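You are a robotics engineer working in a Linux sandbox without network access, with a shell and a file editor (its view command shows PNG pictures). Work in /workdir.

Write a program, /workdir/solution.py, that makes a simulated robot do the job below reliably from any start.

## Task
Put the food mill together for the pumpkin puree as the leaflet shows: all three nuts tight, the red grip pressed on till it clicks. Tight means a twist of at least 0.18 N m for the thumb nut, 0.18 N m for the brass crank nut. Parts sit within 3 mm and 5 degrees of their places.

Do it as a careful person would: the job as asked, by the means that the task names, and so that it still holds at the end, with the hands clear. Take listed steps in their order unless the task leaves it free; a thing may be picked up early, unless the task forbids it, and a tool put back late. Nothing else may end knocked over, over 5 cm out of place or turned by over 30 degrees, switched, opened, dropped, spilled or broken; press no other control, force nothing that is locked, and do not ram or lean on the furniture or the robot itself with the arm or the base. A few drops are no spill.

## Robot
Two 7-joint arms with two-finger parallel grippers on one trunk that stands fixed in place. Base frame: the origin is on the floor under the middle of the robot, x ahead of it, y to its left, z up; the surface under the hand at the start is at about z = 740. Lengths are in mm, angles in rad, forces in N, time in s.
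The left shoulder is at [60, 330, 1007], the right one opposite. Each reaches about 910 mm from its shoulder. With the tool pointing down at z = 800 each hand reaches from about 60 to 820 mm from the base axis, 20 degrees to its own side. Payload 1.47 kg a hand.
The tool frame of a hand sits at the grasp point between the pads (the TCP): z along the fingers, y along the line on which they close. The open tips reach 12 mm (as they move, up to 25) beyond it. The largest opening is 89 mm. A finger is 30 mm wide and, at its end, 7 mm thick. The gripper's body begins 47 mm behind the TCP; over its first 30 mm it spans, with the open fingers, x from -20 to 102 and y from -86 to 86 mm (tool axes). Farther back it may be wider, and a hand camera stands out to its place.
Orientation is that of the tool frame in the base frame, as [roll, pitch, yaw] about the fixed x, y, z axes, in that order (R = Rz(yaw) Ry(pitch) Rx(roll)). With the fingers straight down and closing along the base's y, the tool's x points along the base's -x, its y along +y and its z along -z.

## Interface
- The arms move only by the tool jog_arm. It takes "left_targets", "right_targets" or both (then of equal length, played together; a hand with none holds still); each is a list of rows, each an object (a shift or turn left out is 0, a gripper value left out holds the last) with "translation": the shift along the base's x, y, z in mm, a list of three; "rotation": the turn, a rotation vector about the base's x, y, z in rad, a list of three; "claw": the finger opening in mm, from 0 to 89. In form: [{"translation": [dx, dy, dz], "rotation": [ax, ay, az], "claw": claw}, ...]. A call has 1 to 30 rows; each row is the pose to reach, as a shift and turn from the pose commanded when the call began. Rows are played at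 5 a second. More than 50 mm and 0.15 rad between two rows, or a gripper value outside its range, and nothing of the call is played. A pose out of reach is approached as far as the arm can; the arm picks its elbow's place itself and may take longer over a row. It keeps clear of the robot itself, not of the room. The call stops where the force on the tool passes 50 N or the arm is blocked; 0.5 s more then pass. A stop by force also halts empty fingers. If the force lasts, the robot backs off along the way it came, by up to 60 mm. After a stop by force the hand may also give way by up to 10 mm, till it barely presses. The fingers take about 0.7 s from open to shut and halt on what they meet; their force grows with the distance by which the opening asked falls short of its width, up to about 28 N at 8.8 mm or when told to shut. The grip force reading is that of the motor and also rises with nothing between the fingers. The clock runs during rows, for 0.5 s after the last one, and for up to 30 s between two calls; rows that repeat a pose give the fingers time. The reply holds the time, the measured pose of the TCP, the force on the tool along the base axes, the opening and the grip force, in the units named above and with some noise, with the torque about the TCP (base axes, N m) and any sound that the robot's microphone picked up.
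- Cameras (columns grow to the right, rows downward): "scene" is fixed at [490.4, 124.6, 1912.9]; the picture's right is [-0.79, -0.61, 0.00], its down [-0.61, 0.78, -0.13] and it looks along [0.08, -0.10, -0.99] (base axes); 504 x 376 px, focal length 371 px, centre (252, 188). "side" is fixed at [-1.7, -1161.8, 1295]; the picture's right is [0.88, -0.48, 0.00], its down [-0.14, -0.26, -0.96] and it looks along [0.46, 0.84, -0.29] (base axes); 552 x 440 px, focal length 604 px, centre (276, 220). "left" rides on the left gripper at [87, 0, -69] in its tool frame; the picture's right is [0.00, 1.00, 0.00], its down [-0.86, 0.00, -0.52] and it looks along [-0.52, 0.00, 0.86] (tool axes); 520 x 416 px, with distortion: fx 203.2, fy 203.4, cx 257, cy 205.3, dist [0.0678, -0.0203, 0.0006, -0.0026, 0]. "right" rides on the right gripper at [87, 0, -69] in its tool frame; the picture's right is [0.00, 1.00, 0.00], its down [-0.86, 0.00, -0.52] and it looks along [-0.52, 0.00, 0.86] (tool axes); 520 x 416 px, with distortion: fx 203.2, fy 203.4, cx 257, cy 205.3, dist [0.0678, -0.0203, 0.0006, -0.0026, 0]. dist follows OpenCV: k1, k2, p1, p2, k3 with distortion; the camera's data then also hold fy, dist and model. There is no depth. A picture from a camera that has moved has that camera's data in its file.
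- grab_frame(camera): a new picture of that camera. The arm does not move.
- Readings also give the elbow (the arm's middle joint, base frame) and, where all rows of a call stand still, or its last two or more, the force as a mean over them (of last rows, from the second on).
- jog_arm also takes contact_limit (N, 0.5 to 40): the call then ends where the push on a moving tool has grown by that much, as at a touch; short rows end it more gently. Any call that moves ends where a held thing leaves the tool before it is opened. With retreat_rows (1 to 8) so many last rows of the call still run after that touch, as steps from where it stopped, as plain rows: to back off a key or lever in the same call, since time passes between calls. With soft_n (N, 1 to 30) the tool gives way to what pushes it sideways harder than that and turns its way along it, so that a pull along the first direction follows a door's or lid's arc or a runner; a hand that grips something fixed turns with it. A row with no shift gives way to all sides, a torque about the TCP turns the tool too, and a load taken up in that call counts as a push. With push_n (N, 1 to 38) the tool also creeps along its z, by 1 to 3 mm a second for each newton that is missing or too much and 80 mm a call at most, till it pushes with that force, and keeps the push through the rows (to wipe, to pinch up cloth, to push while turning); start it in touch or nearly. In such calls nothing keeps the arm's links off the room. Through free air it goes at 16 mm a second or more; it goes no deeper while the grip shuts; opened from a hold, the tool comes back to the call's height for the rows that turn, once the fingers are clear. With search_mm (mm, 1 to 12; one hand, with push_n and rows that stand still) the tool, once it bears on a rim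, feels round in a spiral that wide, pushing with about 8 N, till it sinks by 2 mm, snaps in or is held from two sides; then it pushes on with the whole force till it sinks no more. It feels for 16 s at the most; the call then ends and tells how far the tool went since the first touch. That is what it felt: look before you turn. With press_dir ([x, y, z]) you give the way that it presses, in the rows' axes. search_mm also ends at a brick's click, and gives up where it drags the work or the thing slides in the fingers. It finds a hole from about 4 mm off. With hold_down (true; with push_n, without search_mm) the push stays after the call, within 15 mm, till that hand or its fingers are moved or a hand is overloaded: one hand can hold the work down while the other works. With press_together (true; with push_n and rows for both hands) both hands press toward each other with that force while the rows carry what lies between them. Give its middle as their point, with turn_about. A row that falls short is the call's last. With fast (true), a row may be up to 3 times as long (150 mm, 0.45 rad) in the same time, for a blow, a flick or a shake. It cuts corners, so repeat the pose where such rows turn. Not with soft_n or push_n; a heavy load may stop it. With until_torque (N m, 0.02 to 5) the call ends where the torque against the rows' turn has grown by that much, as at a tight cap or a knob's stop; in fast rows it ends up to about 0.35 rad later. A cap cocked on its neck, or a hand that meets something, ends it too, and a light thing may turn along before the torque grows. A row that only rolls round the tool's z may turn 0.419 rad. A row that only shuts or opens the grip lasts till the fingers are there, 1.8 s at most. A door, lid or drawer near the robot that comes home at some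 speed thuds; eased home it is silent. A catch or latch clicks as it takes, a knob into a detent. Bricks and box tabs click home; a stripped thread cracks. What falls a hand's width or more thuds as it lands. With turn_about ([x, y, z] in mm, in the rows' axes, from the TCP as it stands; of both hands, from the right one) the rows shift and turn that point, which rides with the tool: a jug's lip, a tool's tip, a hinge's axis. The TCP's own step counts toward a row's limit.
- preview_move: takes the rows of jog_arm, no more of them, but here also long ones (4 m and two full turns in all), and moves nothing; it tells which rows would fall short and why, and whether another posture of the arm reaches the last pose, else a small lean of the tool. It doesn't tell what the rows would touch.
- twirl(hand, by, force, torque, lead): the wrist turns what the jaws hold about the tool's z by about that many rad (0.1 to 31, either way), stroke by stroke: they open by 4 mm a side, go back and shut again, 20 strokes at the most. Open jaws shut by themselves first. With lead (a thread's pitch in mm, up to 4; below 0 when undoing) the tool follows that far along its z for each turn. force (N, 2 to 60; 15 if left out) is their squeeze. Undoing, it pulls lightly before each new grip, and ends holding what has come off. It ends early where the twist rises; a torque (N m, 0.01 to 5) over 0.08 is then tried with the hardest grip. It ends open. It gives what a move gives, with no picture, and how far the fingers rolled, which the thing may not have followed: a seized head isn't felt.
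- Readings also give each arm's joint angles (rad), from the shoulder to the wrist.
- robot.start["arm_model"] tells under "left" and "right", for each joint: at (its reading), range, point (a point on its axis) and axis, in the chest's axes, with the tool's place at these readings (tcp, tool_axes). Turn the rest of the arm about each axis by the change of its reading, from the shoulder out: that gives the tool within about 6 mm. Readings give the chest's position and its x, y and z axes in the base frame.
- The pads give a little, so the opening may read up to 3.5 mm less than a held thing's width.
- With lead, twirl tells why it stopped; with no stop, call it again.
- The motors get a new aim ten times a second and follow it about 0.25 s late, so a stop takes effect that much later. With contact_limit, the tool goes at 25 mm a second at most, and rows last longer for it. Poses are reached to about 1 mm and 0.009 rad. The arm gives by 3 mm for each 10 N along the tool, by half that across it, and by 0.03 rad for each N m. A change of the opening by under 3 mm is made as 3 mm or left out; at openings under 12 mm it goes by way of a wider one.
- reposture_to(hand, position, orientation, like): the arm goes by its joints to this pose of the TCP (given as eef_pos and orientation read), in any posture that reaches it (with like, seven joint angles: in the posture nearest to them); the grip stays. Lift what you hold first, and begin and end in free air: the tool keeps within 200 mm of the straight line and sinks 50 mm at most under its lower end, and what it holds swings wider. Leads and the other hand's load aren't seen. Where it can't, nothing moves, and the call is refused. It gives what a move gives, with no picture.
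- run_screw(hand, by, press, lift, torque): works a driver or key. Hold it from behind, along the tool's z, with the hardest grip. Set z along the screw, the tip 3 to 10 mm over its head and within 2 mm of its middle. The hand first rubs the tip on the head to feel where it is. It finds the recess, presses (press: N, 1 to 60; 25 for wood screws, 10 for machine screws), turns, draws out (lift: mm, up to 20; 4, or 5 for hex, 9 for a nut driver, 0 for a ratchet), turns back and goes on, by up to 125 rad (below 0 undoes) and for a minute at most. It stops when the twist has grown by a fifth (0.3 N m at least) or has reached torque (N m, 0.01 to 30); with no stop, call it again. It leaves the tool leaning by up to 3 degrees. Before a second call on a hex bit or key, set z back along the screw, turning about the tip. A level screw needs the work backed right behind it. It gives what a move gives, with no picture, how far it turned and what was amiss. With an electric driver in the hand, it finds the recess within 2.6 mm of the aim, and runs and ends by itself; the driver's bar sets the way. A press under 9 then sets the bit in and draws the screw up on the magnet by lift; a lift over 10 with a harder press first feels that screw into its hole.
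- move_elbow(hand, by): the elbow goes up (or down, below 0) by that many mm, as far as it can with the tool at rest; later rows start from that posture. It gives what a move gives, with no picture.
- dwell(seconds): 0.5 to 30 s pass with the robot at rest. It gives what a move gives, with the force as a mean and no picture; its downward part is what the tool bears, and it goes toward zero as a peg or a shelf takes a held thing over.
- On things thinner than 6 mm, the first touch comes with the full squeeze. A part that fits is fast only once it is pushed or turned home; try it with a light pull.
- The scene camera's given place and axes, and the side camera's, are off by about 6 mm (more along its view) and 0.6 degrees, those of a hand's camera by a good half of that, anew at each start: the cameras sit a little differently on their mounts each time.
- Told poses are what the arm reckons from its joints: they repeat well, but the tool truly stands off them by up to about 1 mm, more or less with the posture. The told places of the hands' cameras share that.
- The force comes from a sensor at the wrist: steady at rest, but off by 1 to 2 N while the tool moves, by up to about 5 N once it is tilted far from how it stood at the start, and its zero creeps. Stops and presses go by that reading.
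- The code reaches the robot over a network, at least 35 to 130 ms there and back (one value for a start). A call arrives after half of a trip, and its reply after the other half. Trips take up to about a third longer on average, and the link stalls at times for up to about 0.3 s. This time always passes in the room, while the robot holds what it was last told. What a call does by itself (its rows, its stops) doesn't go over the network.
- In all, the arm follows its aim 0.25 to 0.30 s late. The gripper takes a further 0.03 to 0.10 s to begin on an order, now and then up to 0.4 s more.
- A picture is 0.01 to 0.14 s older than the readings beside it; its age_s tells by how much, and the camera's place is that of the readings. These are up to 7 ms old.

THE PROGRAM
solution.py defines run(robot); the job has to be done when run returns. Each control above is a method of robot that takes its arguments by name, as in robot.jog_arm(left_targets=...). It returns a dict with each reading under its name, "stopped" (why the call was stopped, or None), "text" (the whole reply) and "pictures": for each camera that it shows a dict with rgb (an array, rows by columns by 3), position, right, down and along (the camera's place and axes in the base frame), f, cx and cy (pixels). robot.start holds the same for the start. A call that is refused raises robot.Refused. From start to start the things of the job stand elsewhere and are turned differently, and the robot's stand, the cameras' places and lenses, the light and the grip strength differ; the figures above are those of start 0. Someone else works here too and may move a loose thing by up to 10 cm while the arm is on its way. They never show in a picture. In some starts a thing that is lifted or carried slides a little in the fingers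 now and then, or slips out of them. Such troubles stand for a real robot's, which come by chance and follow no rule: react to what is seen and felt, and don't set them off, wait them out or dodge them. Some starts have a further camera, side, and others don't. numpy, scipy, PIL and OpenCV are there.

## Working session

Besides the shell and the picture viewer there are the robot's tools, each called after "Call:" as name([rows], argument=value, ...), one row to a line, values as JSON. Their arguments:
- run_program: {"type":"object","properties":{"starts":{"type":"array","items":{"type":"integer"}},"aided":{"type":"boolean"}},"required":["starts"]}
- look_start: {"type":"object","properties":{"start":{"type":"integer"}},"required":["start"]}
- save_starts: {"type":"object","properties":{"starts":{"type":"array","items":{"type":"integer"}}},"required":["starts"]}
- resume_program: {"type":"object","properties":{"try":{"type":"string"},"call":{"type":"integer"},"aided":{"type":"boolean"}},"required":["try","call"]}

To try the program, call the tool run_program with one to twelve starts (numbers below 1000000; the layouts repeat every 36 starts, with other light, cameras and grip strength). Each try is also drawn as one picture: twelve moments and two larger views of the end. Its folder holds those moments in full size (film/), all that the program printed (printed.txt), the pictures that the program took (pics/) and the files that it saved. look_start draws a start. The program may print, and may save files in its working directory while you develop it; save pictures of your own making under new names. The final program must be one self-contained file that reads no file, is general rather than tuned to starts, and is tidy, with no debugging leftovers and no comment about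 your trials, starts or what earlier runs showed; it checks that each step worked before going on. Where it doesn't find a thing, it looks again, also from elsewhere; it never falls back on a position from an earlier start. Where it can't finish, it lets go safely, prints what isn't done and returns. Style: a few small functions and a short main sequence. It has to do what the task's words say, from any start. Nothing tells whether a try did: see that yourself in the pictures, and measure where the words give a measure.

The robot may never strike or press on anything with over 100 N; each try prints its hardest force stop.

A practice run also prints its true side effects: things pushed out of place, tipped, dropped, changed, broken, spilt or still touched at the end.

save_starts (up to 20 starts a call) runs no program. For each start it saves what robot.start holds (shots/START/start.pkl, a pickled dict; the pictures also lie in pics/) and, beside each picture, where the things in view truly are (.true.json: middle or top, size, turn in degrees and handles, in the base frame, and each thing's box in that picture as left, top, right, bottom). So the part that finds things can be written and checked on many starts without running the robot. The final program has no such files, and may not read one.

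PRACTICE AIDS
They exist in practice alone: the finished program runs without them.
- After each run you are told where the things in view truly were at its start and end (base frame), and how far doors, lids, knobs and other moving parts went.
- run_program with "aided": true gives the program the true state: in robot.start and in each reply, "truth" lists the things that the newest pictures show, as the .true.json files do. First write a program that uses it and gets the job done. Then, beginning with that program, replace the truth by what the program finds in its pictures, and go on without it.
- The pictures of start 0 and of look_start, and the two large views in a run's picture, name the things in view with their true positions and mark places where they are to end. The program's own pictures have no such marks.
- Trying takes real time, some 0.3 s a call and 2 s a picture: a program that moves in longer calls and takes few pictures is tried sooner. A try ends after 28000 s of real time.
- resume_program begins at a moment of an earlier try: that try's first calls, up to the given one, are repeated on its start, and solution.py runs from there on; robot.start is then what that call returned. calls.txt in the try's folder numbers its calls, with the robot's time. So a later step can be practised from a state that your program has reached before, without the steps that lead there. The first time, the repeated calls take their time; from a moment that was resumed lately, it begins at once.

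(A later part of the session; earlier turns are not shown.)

```bash
cd /workdir; ls; ls src dev runs; cat src/10_geometry.py src/20_shapes.py
```

```text
dev
pics
runs
shots
solution.py
src
start0
v
dev:
cal1.pkl
cal10.pkl
cal14.pkl
cal19.pkl
cal30.pkl
cal32.pkl
cal34.pkl
cal35.pkl
cal4.pkl
cal5.pkl
cal7.pkl
cal9.pkl
ex0.py
ex1.py
fix36.pkl
fix36b.pkl
lib.py
m1.py
m2.py
m3.py
m4.py
t1.py
t10.py
t11.py
t12.py
t2.py
t3.py
t4.py
t5.py
t6.py
t7.py
t8.py
t9.py
tab.py
truth.py
up.py
vis0.py

runs:
002_start1
004_start0
005_start0
006_start36
007_start36
008_start36
009_start36
010_start36
011_start36
012_start36
013_start36
014_start1
014_start10
014_start14
014_start19
014_start30
014_start32
014_start34
014_start35
014_start4
014_start5
014_start7
014_start9

src:
10_geometry.py
20_shapes.py
30_vision.py
35_search.py
"""Assembles the food mill with both arms, guided by the hand cameras and the wrist forces.

Lengths are in mm and angles in rad. A pose is a 4 x 4 matrix. A part's origin lies at its
bottom, with z along its bore; the bowl's x runs along its studs, away from its handle.
"""
from dataclasses import dataclass
from itertools import product

import cv2
import numpy as np
from numpy import arctan2, cos, hypot, pi, radians, sin
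from numpy.linalg import inv, norm
from scipy.spatial.transform import Rotation

TABLE = 740.0
UP = np.array([0.0, 0.0, 1.0])


class Failed(Exception):
    """A step could not be done."""


# ---------------------------------------------------------------- geometry

def shift(x=0.0, y=0.0, z=0.0):
    pose = np.eye(4)
    pose[:3, 3] = x, y, z
    return pose


def turn(x=0.0, y=0.0, z=0.0):
    pose = np.eye(4)
    pose[:3, :3] = cv2.Rodrigues(np.array([x, y, z], float))[0]
    return pose


def rotation_vector(pose):
    return Rotation.from_matrix(pose[:3, :3]).as_rotvec()


def apply(pose, points):
    return np.asarray(points) @ pose[:3, :3].T + pose[:3, 3]


def unit(vectors):
    return vectors / (norm(vectors, axis=-1, keepdims=True) + 1e-9)


def heading(vector):
    return arctan2(vector[1], vector[0])


def wrap(angle):
    return (angle + pi) % (2 * pi) - pi


def around(count):
    return np.arange(count) * 2 * pi / count


def tilt(pose):
    return np.arccos(np.clip(pose[2, 2], -1, 1))


# ---------------------------------------------------------------- shapes

def line(*corners):
    """Points along a polyline, each with its direction: rows of six numbers."""
    rows = []
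    for a, b in zip(np.array(corners, float), np.array(corners[1:], float)):
        count = int(np.clip(norm(b - a) / 2.5, 1, 12 + norm(b - a) / 12))
        steps = (np.arange(count)[:, None] + 0.5) / count
        rows.append(np.hstack([a + steps * (b - a), np.tile(unit(b - a), (count, 1))]))
    return np.vstack(rows)


def moved(pose, edges):
    return np.hstack([apply(pose, edges[:, :3]), edges[:, 3:] @ pose[:3, :3].T])


class Round:
    """A body of revolution about z (or a hole of that form), with sharp edges at the given rims."""

    def __init__(self, z, r, at=np.eye(4), hole=False, rims=(0, -1)):
        self.z, self.r = np.array(z, float), np.broadcast_to(r, len(z))
        self.at, self.back, self.hole = at, inv(at), hole
        self.rims = np.zeros((0, 6))
        for z, r in zip(self.z[list(rims)], self.r[list(rims)]):
            a = around(int(12 * np.sqrt(r / 2.5)))
            self.rims = np.r_[self.rims, np.c_[r * cos(a), r * sin(a), z + 0 * a, -sin(a), cos(a), 0 * a]]

    def edges(self, eye):
        rows, eye = [self.rims], apply(self.back, eye)
        for i in range(0 if self.hole else len(self.z) - 1):
            z, r = self.z[i:i + 2], self.r[i:i + 2]
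            graze = (r[0] + (r[1] - r[0]) / (z[1] - z[0]) * (eye[2] - z[0])) / (hypot(*eye[:2]) + 1e-9)
            if abs(graze) < 1:
                sides = heading(eye) + np.arccos(graze) * np.array([-1, 1])
                rows += [line(*np.c_[r * cos(a), r * sin(a), z]) for a in sides]
        return moved(self.at, np.vstack(rows))

    def contains(self, points, margin):
        x, y, z = apply(self.back, points).T
        return ((z > self.z[0] - margin) & (z < self.z[-1] + margin)
                & (x * x + y * y < (np.interp(z, self.z, self.r) + margin) ** 2))


class Block:
    """A box (or a hole of that form)."""

    def __init__(self, x, y, z, at=np.eye(4), hole=False):
        self.low, self.high = np.sort([x, y, z]).T
        self.back, self.hole = inv(at), hole
        self.corners = apply(at, list(product(x, y, z)))
        self.rims = np.vstack([line(self.corners[i], self.corners[i + step])
                               for step in (1, 2, 4) for i in range(8) if not i & step])

    def edges(self, eye):
        return self.rims

    def distance(self, points):
        """Distance to the box, negative inside."""
        points = apply(self.back, points)
        x, y, z = np.moveaxis(np.maximum(self.low - points, points - self.high), -1, 0)
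        return np.maximum(np.maximum(x, y), z)

    def contains(self, points, margin):
        return self.distance(points) < margin


class Wire:
    """The edge of a thin sheet."""
    hole = False

    def __init__(self, *corners):
        self.rims = line(*corners)

    def edges(self, eye):
        return self.rims

    def contains(self, points, margin):
        return np.zeros(len(points), bool)


def bore(z, r, x=0):
    return Round(z, r, shift(x), hole=True)


@dataclass(eq=False)
class Thing:
    name: str
    shape: list
    middle: tuple           # a point on its axis, about where its bulk is
    paint: str = None       # a colour that tells it from the rest
    yaws: tuple = (0,)      # the turns about its z that are told apart in a search
    tips: tuple = (0,)      # how far from upright it may come to rest, in degrees
    pose: np.ndarray = None

    def __post_init__(self):
        self.points = np.vstack([piece.edges(np.array(eye))[:, :3] for piece in self.shape if not piece.hole
                                 for eye in ((2e3, 0, 300), (0, 2e3, 300), (0, 1, 2e3))])
        self.radius = norm(self.points - self.middle, axis=1).max()
        self.box = Block(*np.c_[self.points.min(0), self.points.max(0)])

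    @property
    def place(self):
        return apply(self.pose, self.middle)

    def hides(self, points, eye):
        """Which points it hides from eye, all in its own frame."""
        start = np.maximum(norm(points - self.middle, axis=1) - self.radius, 0)
        steps = start[:, None] + np.r_[0.8, 1.3, 2, 3, 4.5, np.arange(6, min(2 * self.radius, 240), 3)]
        rays = points[:, None] + unit(eye - points)[:, None] * steps[..., None]
        hit = self.box.contains(rays, 0)
        rays, inside = rays[hit], np.zeros(hit.sum(), bool)
        for piece in self.shape:
            inside = inside & ~piece.contains(rays, 0.2) if piece.hole else inside | piece.contains(rays, -0.2)
        hit[hit] = inside
        return hit.any(1)

    def outline(self, pose, eye):
        """The edges that show from eye when it is at pose, in its own frame."""
        eye = apply(inv(pose), eye)
        edges = np.vstack([piece.edges(eye) for piece in self.shape])
        return edges[~self.hides(edges[:, :3], eye)]


def nut(name, paint):
    return Thing(name, [Round((0, 5), 6, rims=(0,)), Round((5, 15), 12.6), bore((0, 15), 2.8)],
                 (0, 0, 9), paint, tips=(0, 45, 90))


HANDLE = turn(z=radians(145)) @ shift(z=99) @ turn(y=pi / 2)
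BLADE = [(55 * cos(a), 55 * sin(a), 1.6 + 7.2 * a) for a in np.linspace(0, radians(206), 40)]
STUD, PIN = 106, 66
BOWL = Thing('bowl', [
    Round((29, 109.2), (65, 95.8), rims=(1,)), bore((33, 109.2), (62, 91.5)),
    Round((28, 33), 52.5, hole=True, rims=(1,)),
    Round((92, 115), 3.5, HANDLE, rims=()), Round((115, 200), 10.5, HANDLE),
    *[Block((91 * s, 118.7 * s), (-15, 15), (110, 113)) for s in (-1, 1)],
    *[Round((113, 131.5), 2.5, shift(STUD * s), rims=(1,)) for s in (-1, 1)],
    *[Round((0, 9), 6, turn(z=a) @ shift(96), rims=(1,)) for a in around(3) - pi / 2],
    *[Round((0, 50), 3.5, turn(z=a) @ shift(97, 0, 7) @ turn(y=-0.5), rims=()) for a in around(3) - pi / 2],
], (0, 0, 80), yaws=around(72))
DISC = Thing('sieve disc', [Round((0, 3.3), 60.5, rims=(1,)), Round((3.3, 21), 9, rims=(1,))], (0, 0, 5))
PADDLE = Thing('paddle', [
    Round((0, 29.7), 13.3, rims=(1,)), Round((29.7, 87.5), 5.8), Block((-3.7, 3.7), (-3.7, 3.7), (87.5, 97.8)),
    Round((97.8, 108), 3, rims=(1,)), Wire(BLADE[0] * np.array([0.25, 0.25, 1]), *BLADE, BLADE[-1] * np.array([0.25, 0.25, 1])),
], (0, 0, 25), yaws=around(12), tips=(0, 15))
SLEEVE = Thing('sleeve', [Round((0, 47), 11), bore((0, 47), 6.2)], (0, 0, 23.5), 'white', tips=(0, 90))
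BAR = Thing('cross bar', [Block((-119, 119), (-14, 14), (0, 6)), bore((0, 6), 6.3),
                          bore((0, 6), 3.5, -STUD), bore((0, 6), 3.5, STUD)], (0, 0, 3), yaws=around(72) / 2)
CRANK = Thing('crank', [Block((-12.5, 78.5), (-12, 12), (0, 10)), Round((10, 25), 4, shift(PIN)),
                        Block((-3.85, 3.85), (-3.85, 3.85), (0, 10), hole=True)], (33, 0, 5), 'black', around(48))
GRIP = Thing('red grip', [Round((0, 14, 33, 42), (8.8, 10.7, 13.8, 10.5)), bore((0, 20), 4)], (0, 0, 24), 'red', tips=(0, 82))
THUMB_NUTS = nut('first thumb nut', 'black'), nut('second thumb nut', 'black')
BRASS_NUT = nut('brass nut', 'brass')
LEAFLETS = [Thing('leaflet', [Block((0, 3), (-210, 210), (0, 306), turn(y=radians(30)))], (0, 0, 0),
                  yaws=radians(np.arange(-12, 13, 1.5))) for _ in range(2)]
PARTS = DISC, PADDLE, BAR, CRANK, GRIP, BRASS_NUT, *THUMB_NUTS, SLEEVE


def fingertip(gap):
    """How far the fingers reach beyond the tool's origin."""
    return 55 * cos(np.arcsin((gap - 18.4) / 110)) - 30.2


def hand_shape(gap):
    """Boxes round the two fingers, then round their links, the body, the camera and the wrist."""
    tip, half = fingertip(gap), gap / 2
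    return [*[Block((-15, 15), (s * half, s * (half + 8)), (tip - 25, tip)) for s in (-1, 1)],
            *[Block((-15, 15), (s * half, s * (half + 16)), (tip - 60, tip - 25)) for s in (-1, 1)],
            *[Block((-18, 18), (s * half, s * (half + 40)), (tip - 90, tip - 55)) for s in (-1, 1)],
            Block((-20, 20), (-55, 55), (-77, -47)), Block((20, 104), (-18, 18), (-140, -47)),
            Block((-40, 40), (-55, 55), (-150, -77)), Block((-60, 45), (-42, 42), (-290, -100))]
```

```bash
cd /workdir; cat src/30_vision.py src/35_search.py
```

```text
# ---------------------------------------------------------------- pictures

class View:
    """A picture from a hand camera."""

    def __init__(self, picture, arm):
        self.lens, self.arm, self.tool = picture, arm, arm.pose
        self.told = shift(*picture['position'])
        self.told[:3, :3] = Rotation.from_matrix(np.c_[picture['right'], picture['down'], picture['along']]).as_matrix()
        self.image = cv2.GaussianBlur(picture['rgb'].astype(np.float32), (0, 0), 0.7)
        self.clear = np.zeros(self.image.shape[:2], np.uint8)
        self.clear[3:int(0.82 * len(self.clear)), 3:-3] = 1
        for block in hand_shape(arm.gap)[:6]:
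            corners = self.project(apply(self.tool, block.corners)).astype(np.int32)
            cv2.fillConvexPoly(self.clear, cv2.convexHull(corners), 0)
        self.clear = cv2.erode(self.clear, np.ones((5, 5)))
        self.paints = paints(self.image, self.clear)

    @property
    def camera(self):
        return self.told @ self.arm.camera_error

    @property
    def eye(self):
        return self.camera[:3, 3]

    def project(self, points):
        x, y, z = np.moveaxis(apply(inv(self.camera), points), -1, 0)
        x, y = x / np.maximum(z, 1), y / np.maximum(z, 1)
        k1, k2, p1, p2 = self.lens.get('dist', (0, 0, 0, 0))[:4]
        r = np.minimum(x * x + y * y, 3)
        radial = 1 + k1 * r + k2 * r * r
        u = x * radial + 2 * p1 * x * y + p2 * (r + 2 * x * x)
        v = y * radial + 2 * p2 * x * y + p1 * (r + 2 * y * y)
        return np.stack([u * self.lens['f'] + self.lens['cx'],
                         v * self.lens.get('fy', self.lens['f']) + self.lens['cy']], -1)

    def blank(self, mask, thing):
        """Clears the pixels of mask that the thing covers."""
        for piece in thing.shape:
            points = apply(thing.pose, piece.edges(apply(inv(thing.pose), self.eye))[:, :3])
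            points = points[unit(points - self.eye) @ self.camera[:3, 2] > 0.4]
            if len(points):
                cv2.fillConvexPoly(mask, cv2.convexHull(self.project(points).round().astype(np.int32)), 0)

    def sees(self, points, others):
        """Which points lie in the picture, behind neither the fingers nor other things."""
        seen = sample(self.clear, self.project(points)[None], cv2.INTER_NEAREST)[0] > 0
        for thing in others:
            toward = thing.place - self.eye
            near = seen & (norm(np.cross(unit(points - self.eye), toward), axis=1) < thing.radius)
            if near.any():
                back = inv(thing.pose)
                seen[near] = ~thing.hides(apply(back, points[near]), apply(back, self.eye))
        return seen


def sample(image, pixels, method=cv2.INTER_LINEAR):
    return cv2.remap(image, pixels.astype(np.float32), None, method)


def paints(image, clear):
    """How black, white, red and brass each pixel looks, from 0 to 1."""
    def ramp(value, low, high):
        return np.clip((value - low) / (high - low), 0, 1)
    white = np.median(image[clear > 0], axis=0)
    r, g, b = np.moveaxis(image * white.mean() / white + 4, -1, 0)
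    light = np.maximum(r, g)
    ground = cv2.morphologyEx(cv2.medianBlur(light, 5), cv2.MORPH_CLOSE, np.ones((45, 45)))
    shade = cv2.morphologyEx(cv2.medianBlur(np.minimum(light, 255).astype(np.uint8), 15), cv2.MORPH_OPEN, np.ones((35, 35)))
    grey = ramp(r / b, 1.7, 1.3)
    return {'black': ramp(light / ground, 0.65, 0.45) * grey,
            'white': ramp(light / np.maximum(shade, 1.08 * white.mean()), 1.1, 1.3) * grey,
            'red': ramp(r / g, 1.7, 2.3),
            'brass': ramp(g / b, 1.9, 2.6)}


def edge_offsets(view, edges, reach):
    """For each model edge point: its pixel, its normal, and the offset and quality of the edge seen there."""
    pixels = view.project(edges[:, :3])
    along = unit(view.project(edges[:, :3] + 0.1 * edges[:, 3:]) - pixels)
    normal = along[:, ::-1] * (-1, 1)
    steps = np.arange(-reach - 1, reach + 1.1, 0.5)
    across = pixels[:, None] + normal[:, None] * steps[:, None]
    left, mid, right = (sample(view.image, across + side * along[:, None], cv2.INTER_CUBIC) for side in (-1, 0, 1))
    profile = (left + mid + right) / 3
    level = profile.mean((1, 2))[:, None] + 15
    slope = norm(profile[:, 2:] - profile[:, :-2], axis=2) / level
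    skew = norm(right - left, axis=2)[:, 1:-1] / 2 / level
    quality = np.clip((slope ** 2 - 2 * skew ** 2) / (slope ** 2 + 0.06 ** 2), 0, 1)[:, 1:-1]
    peaks = (slope[:, 1:-1] >= slope[:, :-2]) & (slope[:, 1:-1] > slope[:, 2:])
    merit = peaks * quality * slope[:, 1:-1] ** 0.3 * np.exp(-(steps[2:-2] / reach) ** 2)
    rows, best = np.arange(len(edges)), merit.argmax(1)
    a, b, c = (slope[rows, best + k] for k in range(3))
    offset = steps[best + 2] + 0.25 * np.clip((a - c) / np.minimum(a - 2 * b + c, -1e-6), -1, 1)
    return pixels, normal, offset, (peaks * quality)[rows, best]


def shown_edges(thing, pose, view, others):
    edges = thing.outline(pose, view.eye)
    return edges[view.sees(apply(pose, edges[:, :3]), others)]


def match(thing, pose, views, others=()):
    """The share of the thing's edges, at this pose, that the views bear out; and how many points that rests on."""
    found = [np.zeros(0)]
    for view in views:
        edges = shown_edges(thing, pose, view, others)
        if len(edges):
            _, _, offset, quality = edge_offsets(view, moved(pose, edges), 2)
            found.append(quality * np.exp(-(offset / 1.1) ** 2))
    found = np.concatenate(found)
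    return found.sum() / (len(found) + 10), len(found)


def fit(thing, pose, views, others=(), slack=(20, 20, 20, 1, 1, 1), axes=np.eye(3),
        reaches=(5, 4, 3, 2, 2, 1.5), calibrate=None):
    """Moves a pose till the thing's edges lie on those in the views.

    slack is how far it may shift along and turn about the axes. The camera of the arm
    named by calibrate is corrected along with it.
    """
    stiffness = np.diag(1 / np.r_[slack, [4, 4, 4, 0.01, 0.01, 0.01] if calibrate else []] ** 2)
    total = np.zeros(len(stiffness))
    for step, reach in enumerate(reaches):
        if step % 2 == 0:
            shown = [shown_edges(thing, pose, view, others) for view in views]
        middle = apply(pose, thing.middle)
        matrix, pull = stiffness.copy(), -stiffness @ total
        for view, edges in zip(views, shown):
            if len(edges) == 0:
                continue
            edges = moved(pose, edges)
            points = edges[:, :3]
            pixels, normal, offset, quality = edge_offsets(view, edges, reach)
            weight = quality * np.maximum(1 - (offset / reach) ** 2, 0) ** 2
            slope = ((view.project(points + 0.01 * np.eye(3)[:, None]) - pixels) * normal).sum(2).T * 100
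            columns = [slope @ axes, np.cross(points - middle, slope) @ axes]
            if calibrate:
                own = -view.camera[:3, :3] * (view.arm is calibrate)
                columns += [slope @ own, np.cross(points - view.eye, slope) @ own]
            jacobian = np.hstack(columns)
            matrix += jacobian.T @ (jacobian * weight[:, None])
            pull += jacobian.T @ (weight * offset)
        change = np.linalg.solve(matrix, pull)
        total += change
        pose = shift(*middle + axes @ change[:3]) @ turn(*axes @ change[3:6]) @ shift(*-middle) @ pose
        if calibrate:
            calibrate.camera_error = calibrate.camera_error @ shift(*change[6:9]) @ turn(*change[9:])
    return pose


# ---------------------------------------------------------------- finding things

CELL, LAYER = 3.0, 6.0
TABLE_AREA = (300, -540), (980, 640)


class Sweep:
    """The views laid onto level planes, where they agree on the edges that lie at that height."""

    def __init__(self, views, area, others=()):
        self.views, self.layers = views, {}
        self.x, self.y = np.meshgrid(*(np.arange(low, high, CELL) for low, high in zip(*area)), indexing='ij')
        self.clear = [view.clear.copy() for view in views]
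        for (view, clear), thing in product(zip(views, self.clear), others):
            view.blank(clear, thing)

    def layer(self, index):
        """Maps of the edges in each of eight directions, and of the paints, so many layers over the table."""
        if index not in self.layers:
            points = np.dstack([self.x, self.y, 0 * self.x + TABLE + index * LAYER])
            edges, paint, total = 0, {}, 0.15
            for view, clear in zip(self.views, self.clear):
                pixels = view.project(points).astype(np.float32)
                weight = sample(clear, pixels, cv2.INTER_NEAREST) * (300 / norm(points - view.eye, axis=2)) ** 3
                image = sample(view.image, pixels)
                level = cv2.blur(image.mean(2), (5, 5)) + 15
                square = ((np.gradient(image, axis=0) + 1j * np.gradient(image, axis=1)) ** 2).sum(2) / level ** 2
                edges = edges - weight * square / (abs(square) + 0.12 ** 2)
                paint = {k: paint.get(k, 0) + weight * sample(v, pixels) for k, v in view.paints.items()}
                total = total + weight
            edges = [(edges / total * np.exp(-1j * a)).real.astype(np.float32) for a in around(8)]
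            self.layers[index] = ([np.pad(e, 80) for e in edges], {k: v / total for k, v in paint.items()})
        return self.layers[index]

    def response(self, thing, pose):
        """How well the thing, at this pose about the origin, fits when moved over each cell."""
        edges = moved(pose, thing.outline(pose, (TABLE + 350) * UP))
        edges = edges[(abs(edges[:, 5]) < 0.9) & (edges[:, 2] < TABLE + 135)]
        edges = edges[::len(edges) // 100 + 1]
        rows, columns = self.x.shape
        total = np.zeros_like(self.x, np.float32)
        for x, y, z, dx, dy, _ in edges:
            i, j = 80 + round(x / CELL), 80 + round(y / CELL)
            maps = self.layer(round((z - TABLE) / LAYER))[0]
            total += maps[round(arctan2(dy, dx) * 8 / pi) % 8][i:i + rows, j:j + columns]
        total /= len(edges)
        if thing.paint:
            paint = self.layer(round((np.percentile(edges[:, 2], 70) - TABLE) / LAYER))[1][thing.paint]
            total = (total + 0.3) * np.minimum(2 * cv2.blur(paint, (5, 5)), 1)
        return total

    def guesses(self, thing, tip, count, others):
        """The likeliest poses of the thing at this tip, at different places that other things leave free."""
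        rises = (0, 7, 14) if thing in PARTS else (0,)
        poses = [shift(z=rise) @ rest(thing, attitude) for attitude in attitudes(thing, [tip]) for rise in rises]
        best, which = np.zeros_like(self.x), np.zeros(self.x.shape, int)
        for index, pose in enumerate(poses):
            response = self.response(thing, pose)
            which[response > best] = index
            best = np.maximum(best, response)
        while count and best.max() > 0.05:
            cell = np.unravel_index(best.argmax(), best.shape)
            best[hypot(self.x - self.x[cell], self.y - self.y[cell]) < 15] = 0
            pose = shift(self.x[cell], self.y[cell]) @ poses[which[cell]]
            if not taken(thing, pose, others):
                count -= 1
                yield pose


def taken(thing, pose, others):
    """Whether the thing at this pose would be where one of the others is."""
    middle = apply(pose, thing.middle)
    return any(norm(middle - other.place) < 300 if thing in LEAFLETS and other in LEAFLETS
               else any(piece.contains(apply(inv(other.pose), [middle]), 8)[0] for piece in other.shape)
               for other in others)


def rest(thing, attitude):
    """The thing in this attitude on the table, with its middle over the origin."""
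    pose = attitude @ shift(*-np.array(thing.middle))
    return shift(z=TABLE - apply(pose, thing.points)[:, 2].min()) @ pose


def attitudes(thing, tips):
    for tip, yaw in product(radians(tips), thing.yaws):
        for toward in around(int(max(1, np.sqrt(abs(sin(tip))) * (6 + thing.radius / 4 + 4 * abs(sin(tip)))))):
            yield turn(z=toward) @ turn(y=tip) @ turn(z=yaw - toward)


def best_views(thing, pose, views, others, count=4):
    """The views that show most of the thing, from nearest."""
    points = apply(pose, thing.points[::len(thing.points) // 40 + 1])
    worth = [view.sees(points, others).mean() ** 2 / norm(view.eye - points.mean(0)) for view in views]
    return [views[i] for i in np.argsort(worth)[::-1][:count] if worth[i] > 0.3 * max(worth)]


def paint_contrast(thing, pose, view):
    """How much more of the thing's paint shows within its outline than just round it."""
    area = np.zeros_like(view.clear)
    cv2.fillConvexPoly(area, cv2.convexHull(view.project(apply(pose, thing.points)).round().astype(np.int32)), 1)
    ring = cv2.dilate(area, np.ones((11, 11))) - cv2.dilate(area, np.ones((5, 5)))
    within, outside = (cv2.mean(view.paints[thing.paint], mask * view.clear)[0] for mask in (area, ring))
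    return within - 1.6 * outside


def score(thing, pose, views, others):
    """From 0 to 1, how sure the views make it that the thing lies at this pose."""
    lowest = apply(pose, thing.points)[:, 2].min() - TABLE
    if not views or not -6 < lowest < 25 or taken(thing, pose, others):
        return 0
    share = match(thing, pose, views, others)[0]
    if thing.paint:
        contrast = np.mean([paint_contrast(thing, pose, view) for view in views])
        share *= np.clip(contrast / (0.12 if thing.paint == 'white' else 0.5), 0, 1)
    return share


def find(thing, sweep, others, count=6):
    """The best score that any pose of the thing gets in the sweep's views, and that pose."""
    def refine(pose):
        views = best_views(thing, pose, sweep.views, others)
        pose = fit(thing, pose, views, others, slack=(20, 20, 6, 0.4, 0.4, 0.4))
        return score(thing, pose, views, others), pose

    guesses = [pose for tip in thing.tips for pose in sweep.guesses(thing, tip, count, others)]
    best = max(map(refine, guesses), key=lambda found: found[0], default=(0, None))
    if best[0] > 0.1 and thing.radius < 30:
        centre = shift(*apply(best[1], thing.middle))
        others_tried = [centre @ attitude @ shift(*-np.array(thing.middle)) for attitude in attitudes(thing, thing.tips)]
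        best = max(best, *map(refine, others_tried), key=lambda found: found[0])
    return best
```

```bash
cd /workdir; cat dev/lib.py dev/t6.py dev/t9.py dev/truth.py dev/ex0.py; cat solution.py | head -150
```

```text
import sys,glob,pickle,time,types
sys.path.insert(0,'/workdir/dev')
exec(''.join(open(f).read() for f in sorted(glob.glob('/workdir/src/[1-8]*.py'))))
np.set_printoptions(precision=2,suppress=True,linewidth=200)
from truth import things
def fake(): return types.SimpleNamespace(camera_error=np.eye(4),gap=89,pose=None)
class FA:
    def __init__(s): s.camera_error=np.eye(4); s.gap=89
def load(f,gap=None):
    S=pickle.load(open(f,'rb')); A={'left':FA(),'right':FA()}; V={}
    for k,p in S.items():
        if p['cam'] not in A: continue
        a=A[p['cam']]; a.pose=shift(*p['pose'][0]); a.pose[:3,:3]=p['pose'][1]; a.gap=p.get('gap',(gap or {}).get(k,89))
        V[k]=View(p,a)
    return V,A
def overlay(v,items,size=None,out=400,others=(),full=False):
    us=[v.project(apply(M,shown_edges(t,M,v,[o for o in others if o is not t])[:,:3])) for t,M in items]; u=np.vstack(us)
    im=v.lens['rgb'][...,::-1].copy()
    if full:
        s=full; A=np.array([[s,0,(s-1)/2],[0,s,(s-1)/2]],float); sz=(int(520*s),int(416*s))
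        im[(v.clear==0)&(cv2.dilate(v.clear,np.ones((3,3)))>0)]=(255,0,0)
    else:
        c=v.project(apply(items[0][1],items[0][0].middle)); size=size or (np.abs(u-c).max()*2+16 if len(u) else 60); s=out/size; sz=(out,out)
        A=np.array([[s,0,out/2-c[0]*s],[0,s,out/2-c[1]*s]])
    im=cv2.warpAffine(im,A,sz,flags=cv2.INTER_CUBIC)
    for q in u*s+A[:,2]: cv2.circle(im,tuple(np.round(q*8).astype(int)),6 if full else 9,(0,255,0),-1,cv2.LINE_AA,3)
    return im
def sheet(ims,cols,name='a'):
    ims=list(ims)+[ims[0]*0]*(-len(ims)%cols)
    cv2.imwrite(f'/workdir/v/{name}.png',np.vstack([np.hstack(ims[i:i+cols]) for i in range(0,len(ims),cols)]))
def true_bowl(s):
    t=[t for t in things(s) if t['name']=='food mill bowl'][0]
    return shift(*t['centre'][:2],740)@turn(z=radians(t['yaw']))@shift(25.5,-11)
def show(M): return '%s rv%s'%(M[:3,3],np.degrees(rotation_vector(M)))
exec(open('/workdir/dev/lib.py').read())
NM={'sieve disc':'sieve disc','paddle':'mill paddle','cross bar':'cross bar','crank':'mill crank','red grip':'crank grip','brass nut':'brass crank nut','first thumb nut':'thumb nut','second thumb nut':'thumb nut','sleeve':'bearing sleeve'}
CEN={'sieve disc':(0,0,10.5),'paddle':(0,16,54),'cross bar':(0,0,3),'crank':(33,0,12.5),'red grip':(0,0,21),'sleeve':(0,0,23.5)}
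def prep(s):
    V,A=load(f'/workdir/runs/014_start{s}/shots.pkl'); M0=true_bowl(s)
    import os
    f=f'/workdir/dev/cal{s}.pkl'
    if not os.path.exists(f):
        C={}
        for h in A:
            vs=[v for k,v in V.items() if k.startswith(h[0]+'c')]; R=[]
            for z in (-8,0,8):
                A[h].camera_error=shift(z=z)
                M=fit(BOWL,M0,vs,slack=(20,20,.3,.004,.004,.2),reaches=(10,8,6,5,4,3,2,2),calibrate=A[h])
                R.append((match(BOWL,M,vs)[0],M,A[h].camera_error))
            C[h]=max(R,key=lambda r:r[0])
        pickle.dump(C,open(f,'wb'))
    C=pickle.load(open(f,'rb'))
    for h in A: A[h].camera_error=C[h][2]
    BOWL.pose=C['left'][1]
    return V,A
def err(s,t,M):
    c=apply(M,CEN.get(t.name,(0,0,7.5))); T=[x for x in things(s) if x['name']==NM[t.name]]
    x=min(T,key=lambda x:norm(c-x['centre'])); return c-x['centre'],x
if __name__=='__main__':
  for s in map(int,sys.argv[1:]):
    V,A=prep(s); t0=time.time(); vs=list(V.values())
    sw=Sweep(vs,TABLE_AREA,[BOWL]); o=[]
    for t in PARTS:
        if t is THUMB_NUTS[1]: continue
        r=[]
        for M in sw.guesses(t,5):
            e,x=err(s,t,M); bv=best_views(t,M,vs,[BOWL]); M=fit(t,M,bv,[BOWL]); e2,x=err(s,t,M)
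            r.append('%s%d'%('*' if norm(e2)<8 else '+' if norm(e[:2])<12 else '',100*score(t,M,bv,[BOWL])))
        o.append(t.name.split()[-1][:3]+' '+','.join(r))
    print(s,' | '.join(o),'%.0fs'%(time.time()-t0),flush=True)
exec(open('/workdir/dev/t6.py').read().split("if __name__")[0])
for s in map(int,sys.argv[1:]):
    V,A=prep(s); t0=time.time(); vs=list(V.values()); known=[BOWL]; o=[]
    S=pickle.load(open(f'/workdir/runs/014_start{s}/shots.pkl','rb')); L={(*t['centre'][:2],t['yaw']) for p in S.values() for t in p['truth'] if t['name']=='leaflet'}
    for t in LEAFLETS:
        q,M=find(t,Sweep(vs,((680,-800),(960,300)),known),known,25)
        if q>.5: t.pose=M; known.append(t); o.append('L%d %s t%d'%(100*q,apply(M,(96,0,0))[:2].round(),np.degrees(tilt(M))))
        else: o.append('L%d'%(100*q))
    print(s,o,L,'%.0fs'%(time.time()-t0)); o=[]
    sw=Sweep(vs,TABLE_AREA,known)
    for t in PARTS:
        q,M=find(t,sw,known,12 if t in (PADDLE,SLEEVE) else 5)
        if M is None: o.append('none'); continue
        e,x=err(s,t,M); t.pose=M; known.append(t)
        o.append(t.name.split()[-1][:3]+' %d e%.1f t%d/%d'%(100*q,norm(e),np.degrees(tilt(M)),x['tilt']))
    print('   ',' | '.join(o),'%.0fs'%(time.time()-t0),flush=True)
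import json,os
def things(s):
    th={}
    for c in ['scene','left','right','side']:
        f=f'/workdir/shots/{s}/pics/000_{c}.true.json'
        if not os.path.exists(f): continue
        for t in json.load(open(f))['things']:
            th[(t['name'],tuple(t['centre']))]=t
    return [th[k] for k in sorted(th)]
import numpy as np, pickle, time
from scipy.spatial.transform import Rotation as Rot
from PIL import Image
T0=time.time()
LOG=open('log.txt','w')
def log(*a): print(*a,file=LOG,flush=True)
np.set_printoptions(precision=1,suppress=True,linewidth=200)
def rv(v): return Rot.from_rotvec(v).as_matrix()
def rz(a): return rv([0,0,a])
FLIP=np.diag([1.,-1,-1])
SH={'left':np.array([60,330,1007.]),'right':np.array([60,-330,1007.])}
def wrap(a): return (a+np.pi)%(2*np.pi)-np.pi
def ori(yaw,lean=0,az=0):
    "yaw: heading of camera side; lean: fingers point out toward az"
    return rv(lean*np.array([np.sin(az),-np.cos(az),0]))@rz(yaw)@FLIP
def split(R):
    z=R[:,2]; ax=np.cross([0,0,-1],z); s=np.linalg.norm(ax)
    t=ax/max(s,1e-9)*np.arctan2(s,-z[2]); x=rv(-t)@R[:,0]
    return t,np.arctan2(x[1],x[0])
class B:
    def __init__(s,robot): s.r=robot; s.st=dict(robot.start); s.shots={}; s.cmd={h:s.pose(h) for h in SH}
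    def pose(s,h): return np.array(s.st[h+'_eef_pos']), Rot.from_euler('xyz',s.st[h+'_orientation']).as_matrix()
    def az(s,h,p): return np.arctan2(*(np.array(p)-SH[h])[1::-1])
    def call(s,name,h,**kw):
        o=getattr(s.r,name)(**kw); s.st.update(o)
        extra=[l for l in o['text'].split('\n') if l and not l.startswith(('left_','right_','chest','time','stops so','left joints','right joints'))]
        log(name,h,'w%d'%(time.time()-T0),'t',o.get('time'),s.pose(h)[0],'rpy',np.degrees(s.st[h+'_orientation']),'F',s.st[h+'_wrist_force'],'T',s.st[h+'_torque'],'gap',s.st[h+'_finger_gap'],s.st[h+'_grasp_force'],[e[:260] for e in extra] or "")
        return o
    def move(s,h,p=None,R=None,claw=None,step=45,hold=0,**kw):
        p0,R0=s.cmd[h]; p=p0 if p is None else np.array(p,float); R=R0 if R is None else R
        (t0,y0),(t1,y1)=split(R0),split(R)
        a0,a1=s.az(h,p0),s.az(h,p); y0=a0+wrap(y0-a0); y1=a1+wrap(y1-a1)
        n=int(max(np.linalg.norm(p-p0)/step,(np.linalg.norm(t1-t0)+abs(y1-y0))/0.14))+1
        P=[(p0+(p-p0)*k,rv(t0+(t1-t0)*k)@rz(y0+(y1-y0)*k)@FLIP) for k in np.arange(1,n+1)/n]+[(p,R)]*hold
        for i in range(0,len(P),20):
            p0,R0=s.cmd[h]
            rows=[dict(translation=list(a-p0),rotation=list(Rot.from_matrix(b@R0.T).as_rotvec())) for a,b in P[i:i+20]]
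            if claw is not None:
                for q in rows:q['claw']=claw
            o=s.call('jog_arm',h,**{h+'_targets':rows},**kw)
            s.cmd[h]=P[i:i+20][-1]
            if o['stopped'] or 'out of reach' in o['text'] or 'push_n' in kw or 'soft_n' in kw: s.cmd[h]=s.pose(h); break
        return o
    def grip(s,h,c): return s.move(h,claw=c,hold=1)
    def shot(s,c,name):
        o=s.r.grab_frame(camera=c)
        Image.fromarray(o['pictures'][c]['rgb']).save(name+'.png')
        s.shots[name]=dict(o['pictures'][c],truth=o.get('truth'),pose=s.pose(c) if c in('left','right') else None,cam=c)
        pickle.dump(s.shots,open('shots.pkl','wb'))
        return o
    def look(s,h,tgt,dist,R,name):
        al=R@np.array([-0.517,0,0.856]); cam=np.array(tgt)-al*dist
        s.move(h,cam-R@np.array([87,0,-69.]),R,hold=2); s.shot(h,name)
import numpy as np, pickle, time
from scipy.spatial.transform import Rotation as Rot
from PIL import Image
T0=time.time()
LOG=open('log.txt','w')
def log(*a): print(*a,file=LOG,flush=True)
np.set_printoptions(precision=1,suppress=True,linewidth=200)
def rv(v): return Rot.from_rotvec(v).as_matrix()
def rz(a): return rv([0,0,a])
FLIP=np.diag([1.,-1,-1])
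SH={'left':np.array([60,330,1007.]),'right':np.array([60,-330,1007.])}
def wrap(a): return (a+np.pi)%(2*np.pi)-np.pi
def ori(yaw,lean=0,az=0):
    "yaw: heading of camera side; lean: fingers point out toward az"
    return rv(lean*np.array([np.sin(az),-np.cos(az),0]))@rz(yaw)@FLIP
def split(R):
    z=R[:,2]; ax=np.cross([0,0,-1],z); s=np.linalg.norm(ax)
    t=ax/max(s,1e-9)*np.arctan2(s,-z[2]); x=rv(-t)@R[:,0]
    return t,np.arctan2(x[1],x[0])
class B:
    def __init__(s,robot): s.r=robot; s.st=dict(robot.start); s.shots={}; s.cmd={h:s.pose(h) for h in SH}
    def pose(s,h): return np.array(s.st[h+'_eef_pos']), Rot.from_euler('xyz',s.st[h+'_orientation']).as_matrix()
    def az(s,h,p): return np.arctan2(*(np.array(p)-SH[h])[1::-1])
    def call(s,name,h,**kw):
        o=getattr(s.r,name)(**kw); s.st.update(o)
        extra=[l for l in o['text'].split('\n') if l and not l.startswith(('left_','right_','chest','time','stops so','left joints','right joints'))]
        log(name,h,'w%d'%(time.time()-T0),'t',o.get('time'),s.pose(h)[0],'rpy',np.degrees(s.st[h+'_orientation']),'F',s.st[h+'_wrist_force'],'T',s.st[h+'_torque'],'gap',s.st[h+'_finger_gap'],s.st[h+'_grasp_force'],[e[:260] for e in extra] or "")
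        return o
    def move(s,h,p=None,R=None,claw=None,step=45,hold=0,**kw):
        p0,R0=s.cmd[h]; p=p0 if p is None else np.array(p,float); R=R0 if R is None else R
        (t0,y0),(t1,y1)=split(R0),split(R)
        a0,a1=s.az(h,p0),s.az(h,p); y0=a0+wrap(y0-a0); y1=a1+wrap(y1-a1)
        n=int(max(np.linalg.norm(p-p0)/step,(np.linalg.norm(t1-t0)+abs(y1-y0))/0.14))+1
        P=[(p0+(p-p0)*k,rv(t0+(t1-t0)*k)@rz(y0+(y1-y0)*k)@FLIP) for k in np.arange(1,n+1)/n]+[(p,R)]*hold
        for i in range(0,len(P),20):
            p0,R0=s.cmd[h]
            rows=[dict(translation=list(a-p0),rotation=list(Rot.from_matrix(b@R0.T).as_rotvec())) for a,b in P[i:i+20]]
            if claw is not None:
                for q in rows:q['claw']=claw
            o=s.call('jog_arm',h,**{h+'_targets':rows},**kw)
            s.cmd[h]=P[i:i+20][-1]
            if o['stopped'] or 'out of reach' in o['text'] or 'push_n' in kw or 'soft_n' in kw: s.cmd[h]=s.pose(h); break
        return o
    def grip(s,h,c): return s.move(h,claw=c,hold=1)
    def shot(s,c,name):
        o=s.r.grab_frame(camera=c)
        Image.fromarray(o['pictures'][c]['rgb']).save(name+'.png')
        s.shots[name]=dict(o['pictures'][c],truth=o.get('truth'),pose=s.pose(c) if c in('left','right') else None,cam=c)
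        pickle.dump(s.shots,open('shots.pkl','wb'))
        return o
    def look(s,h,tgt,dist,R,name):
        al=R@np.array([-0.517,0,0.856]); cam=np.array(tgt)-al*dist
        s.move(h,cam-R@np.array([87,0,-69.]),R,hold=2); s.shot(h,name)
def run(robot):
    b=B(robot); log(time.ctime())
    t=[t for t in robot.start['truth'] if t['name']=='food mill bowl'][0]; a=np.radians(t['yaw'])
    A=np.array(t['centre'])+rz(a)@[25.5,-11,0]
    def snap(h,p,R,nm): b.move(h,p,R,hold=1); b.shot(h,nm)
    snap('right',[400,-280,1010],ori(0.15,.4,0.15),'r0')
    snap('right',[700,-310,1000],ori(0.0,.54,0.0),'r1')
    b.move('right',[400,-330,1030],ori(0))
    snap('left',[480,0,1010],ori(-.3,.4,-.3),'l0')
    for h in('left','right'):
        d=(A-SH[h])[:2]; n=np.linalg.norm(d); p=[*(SH[h][:2]+d*min(1,640/n)),965]; f=b.az(h,p)
        for i,y in enumerate((0,1.7,-1.7)): snap(h,p,ori(f+y),h[0]+'c%d'%i)
        if h=='left':
            snap('left',[690,370,1000],ori(0.05,.54,0.05),'l1')
            snap('left',[440,320,1010],ori(0,.4,0),'l2')
    log(time.ctime())
```

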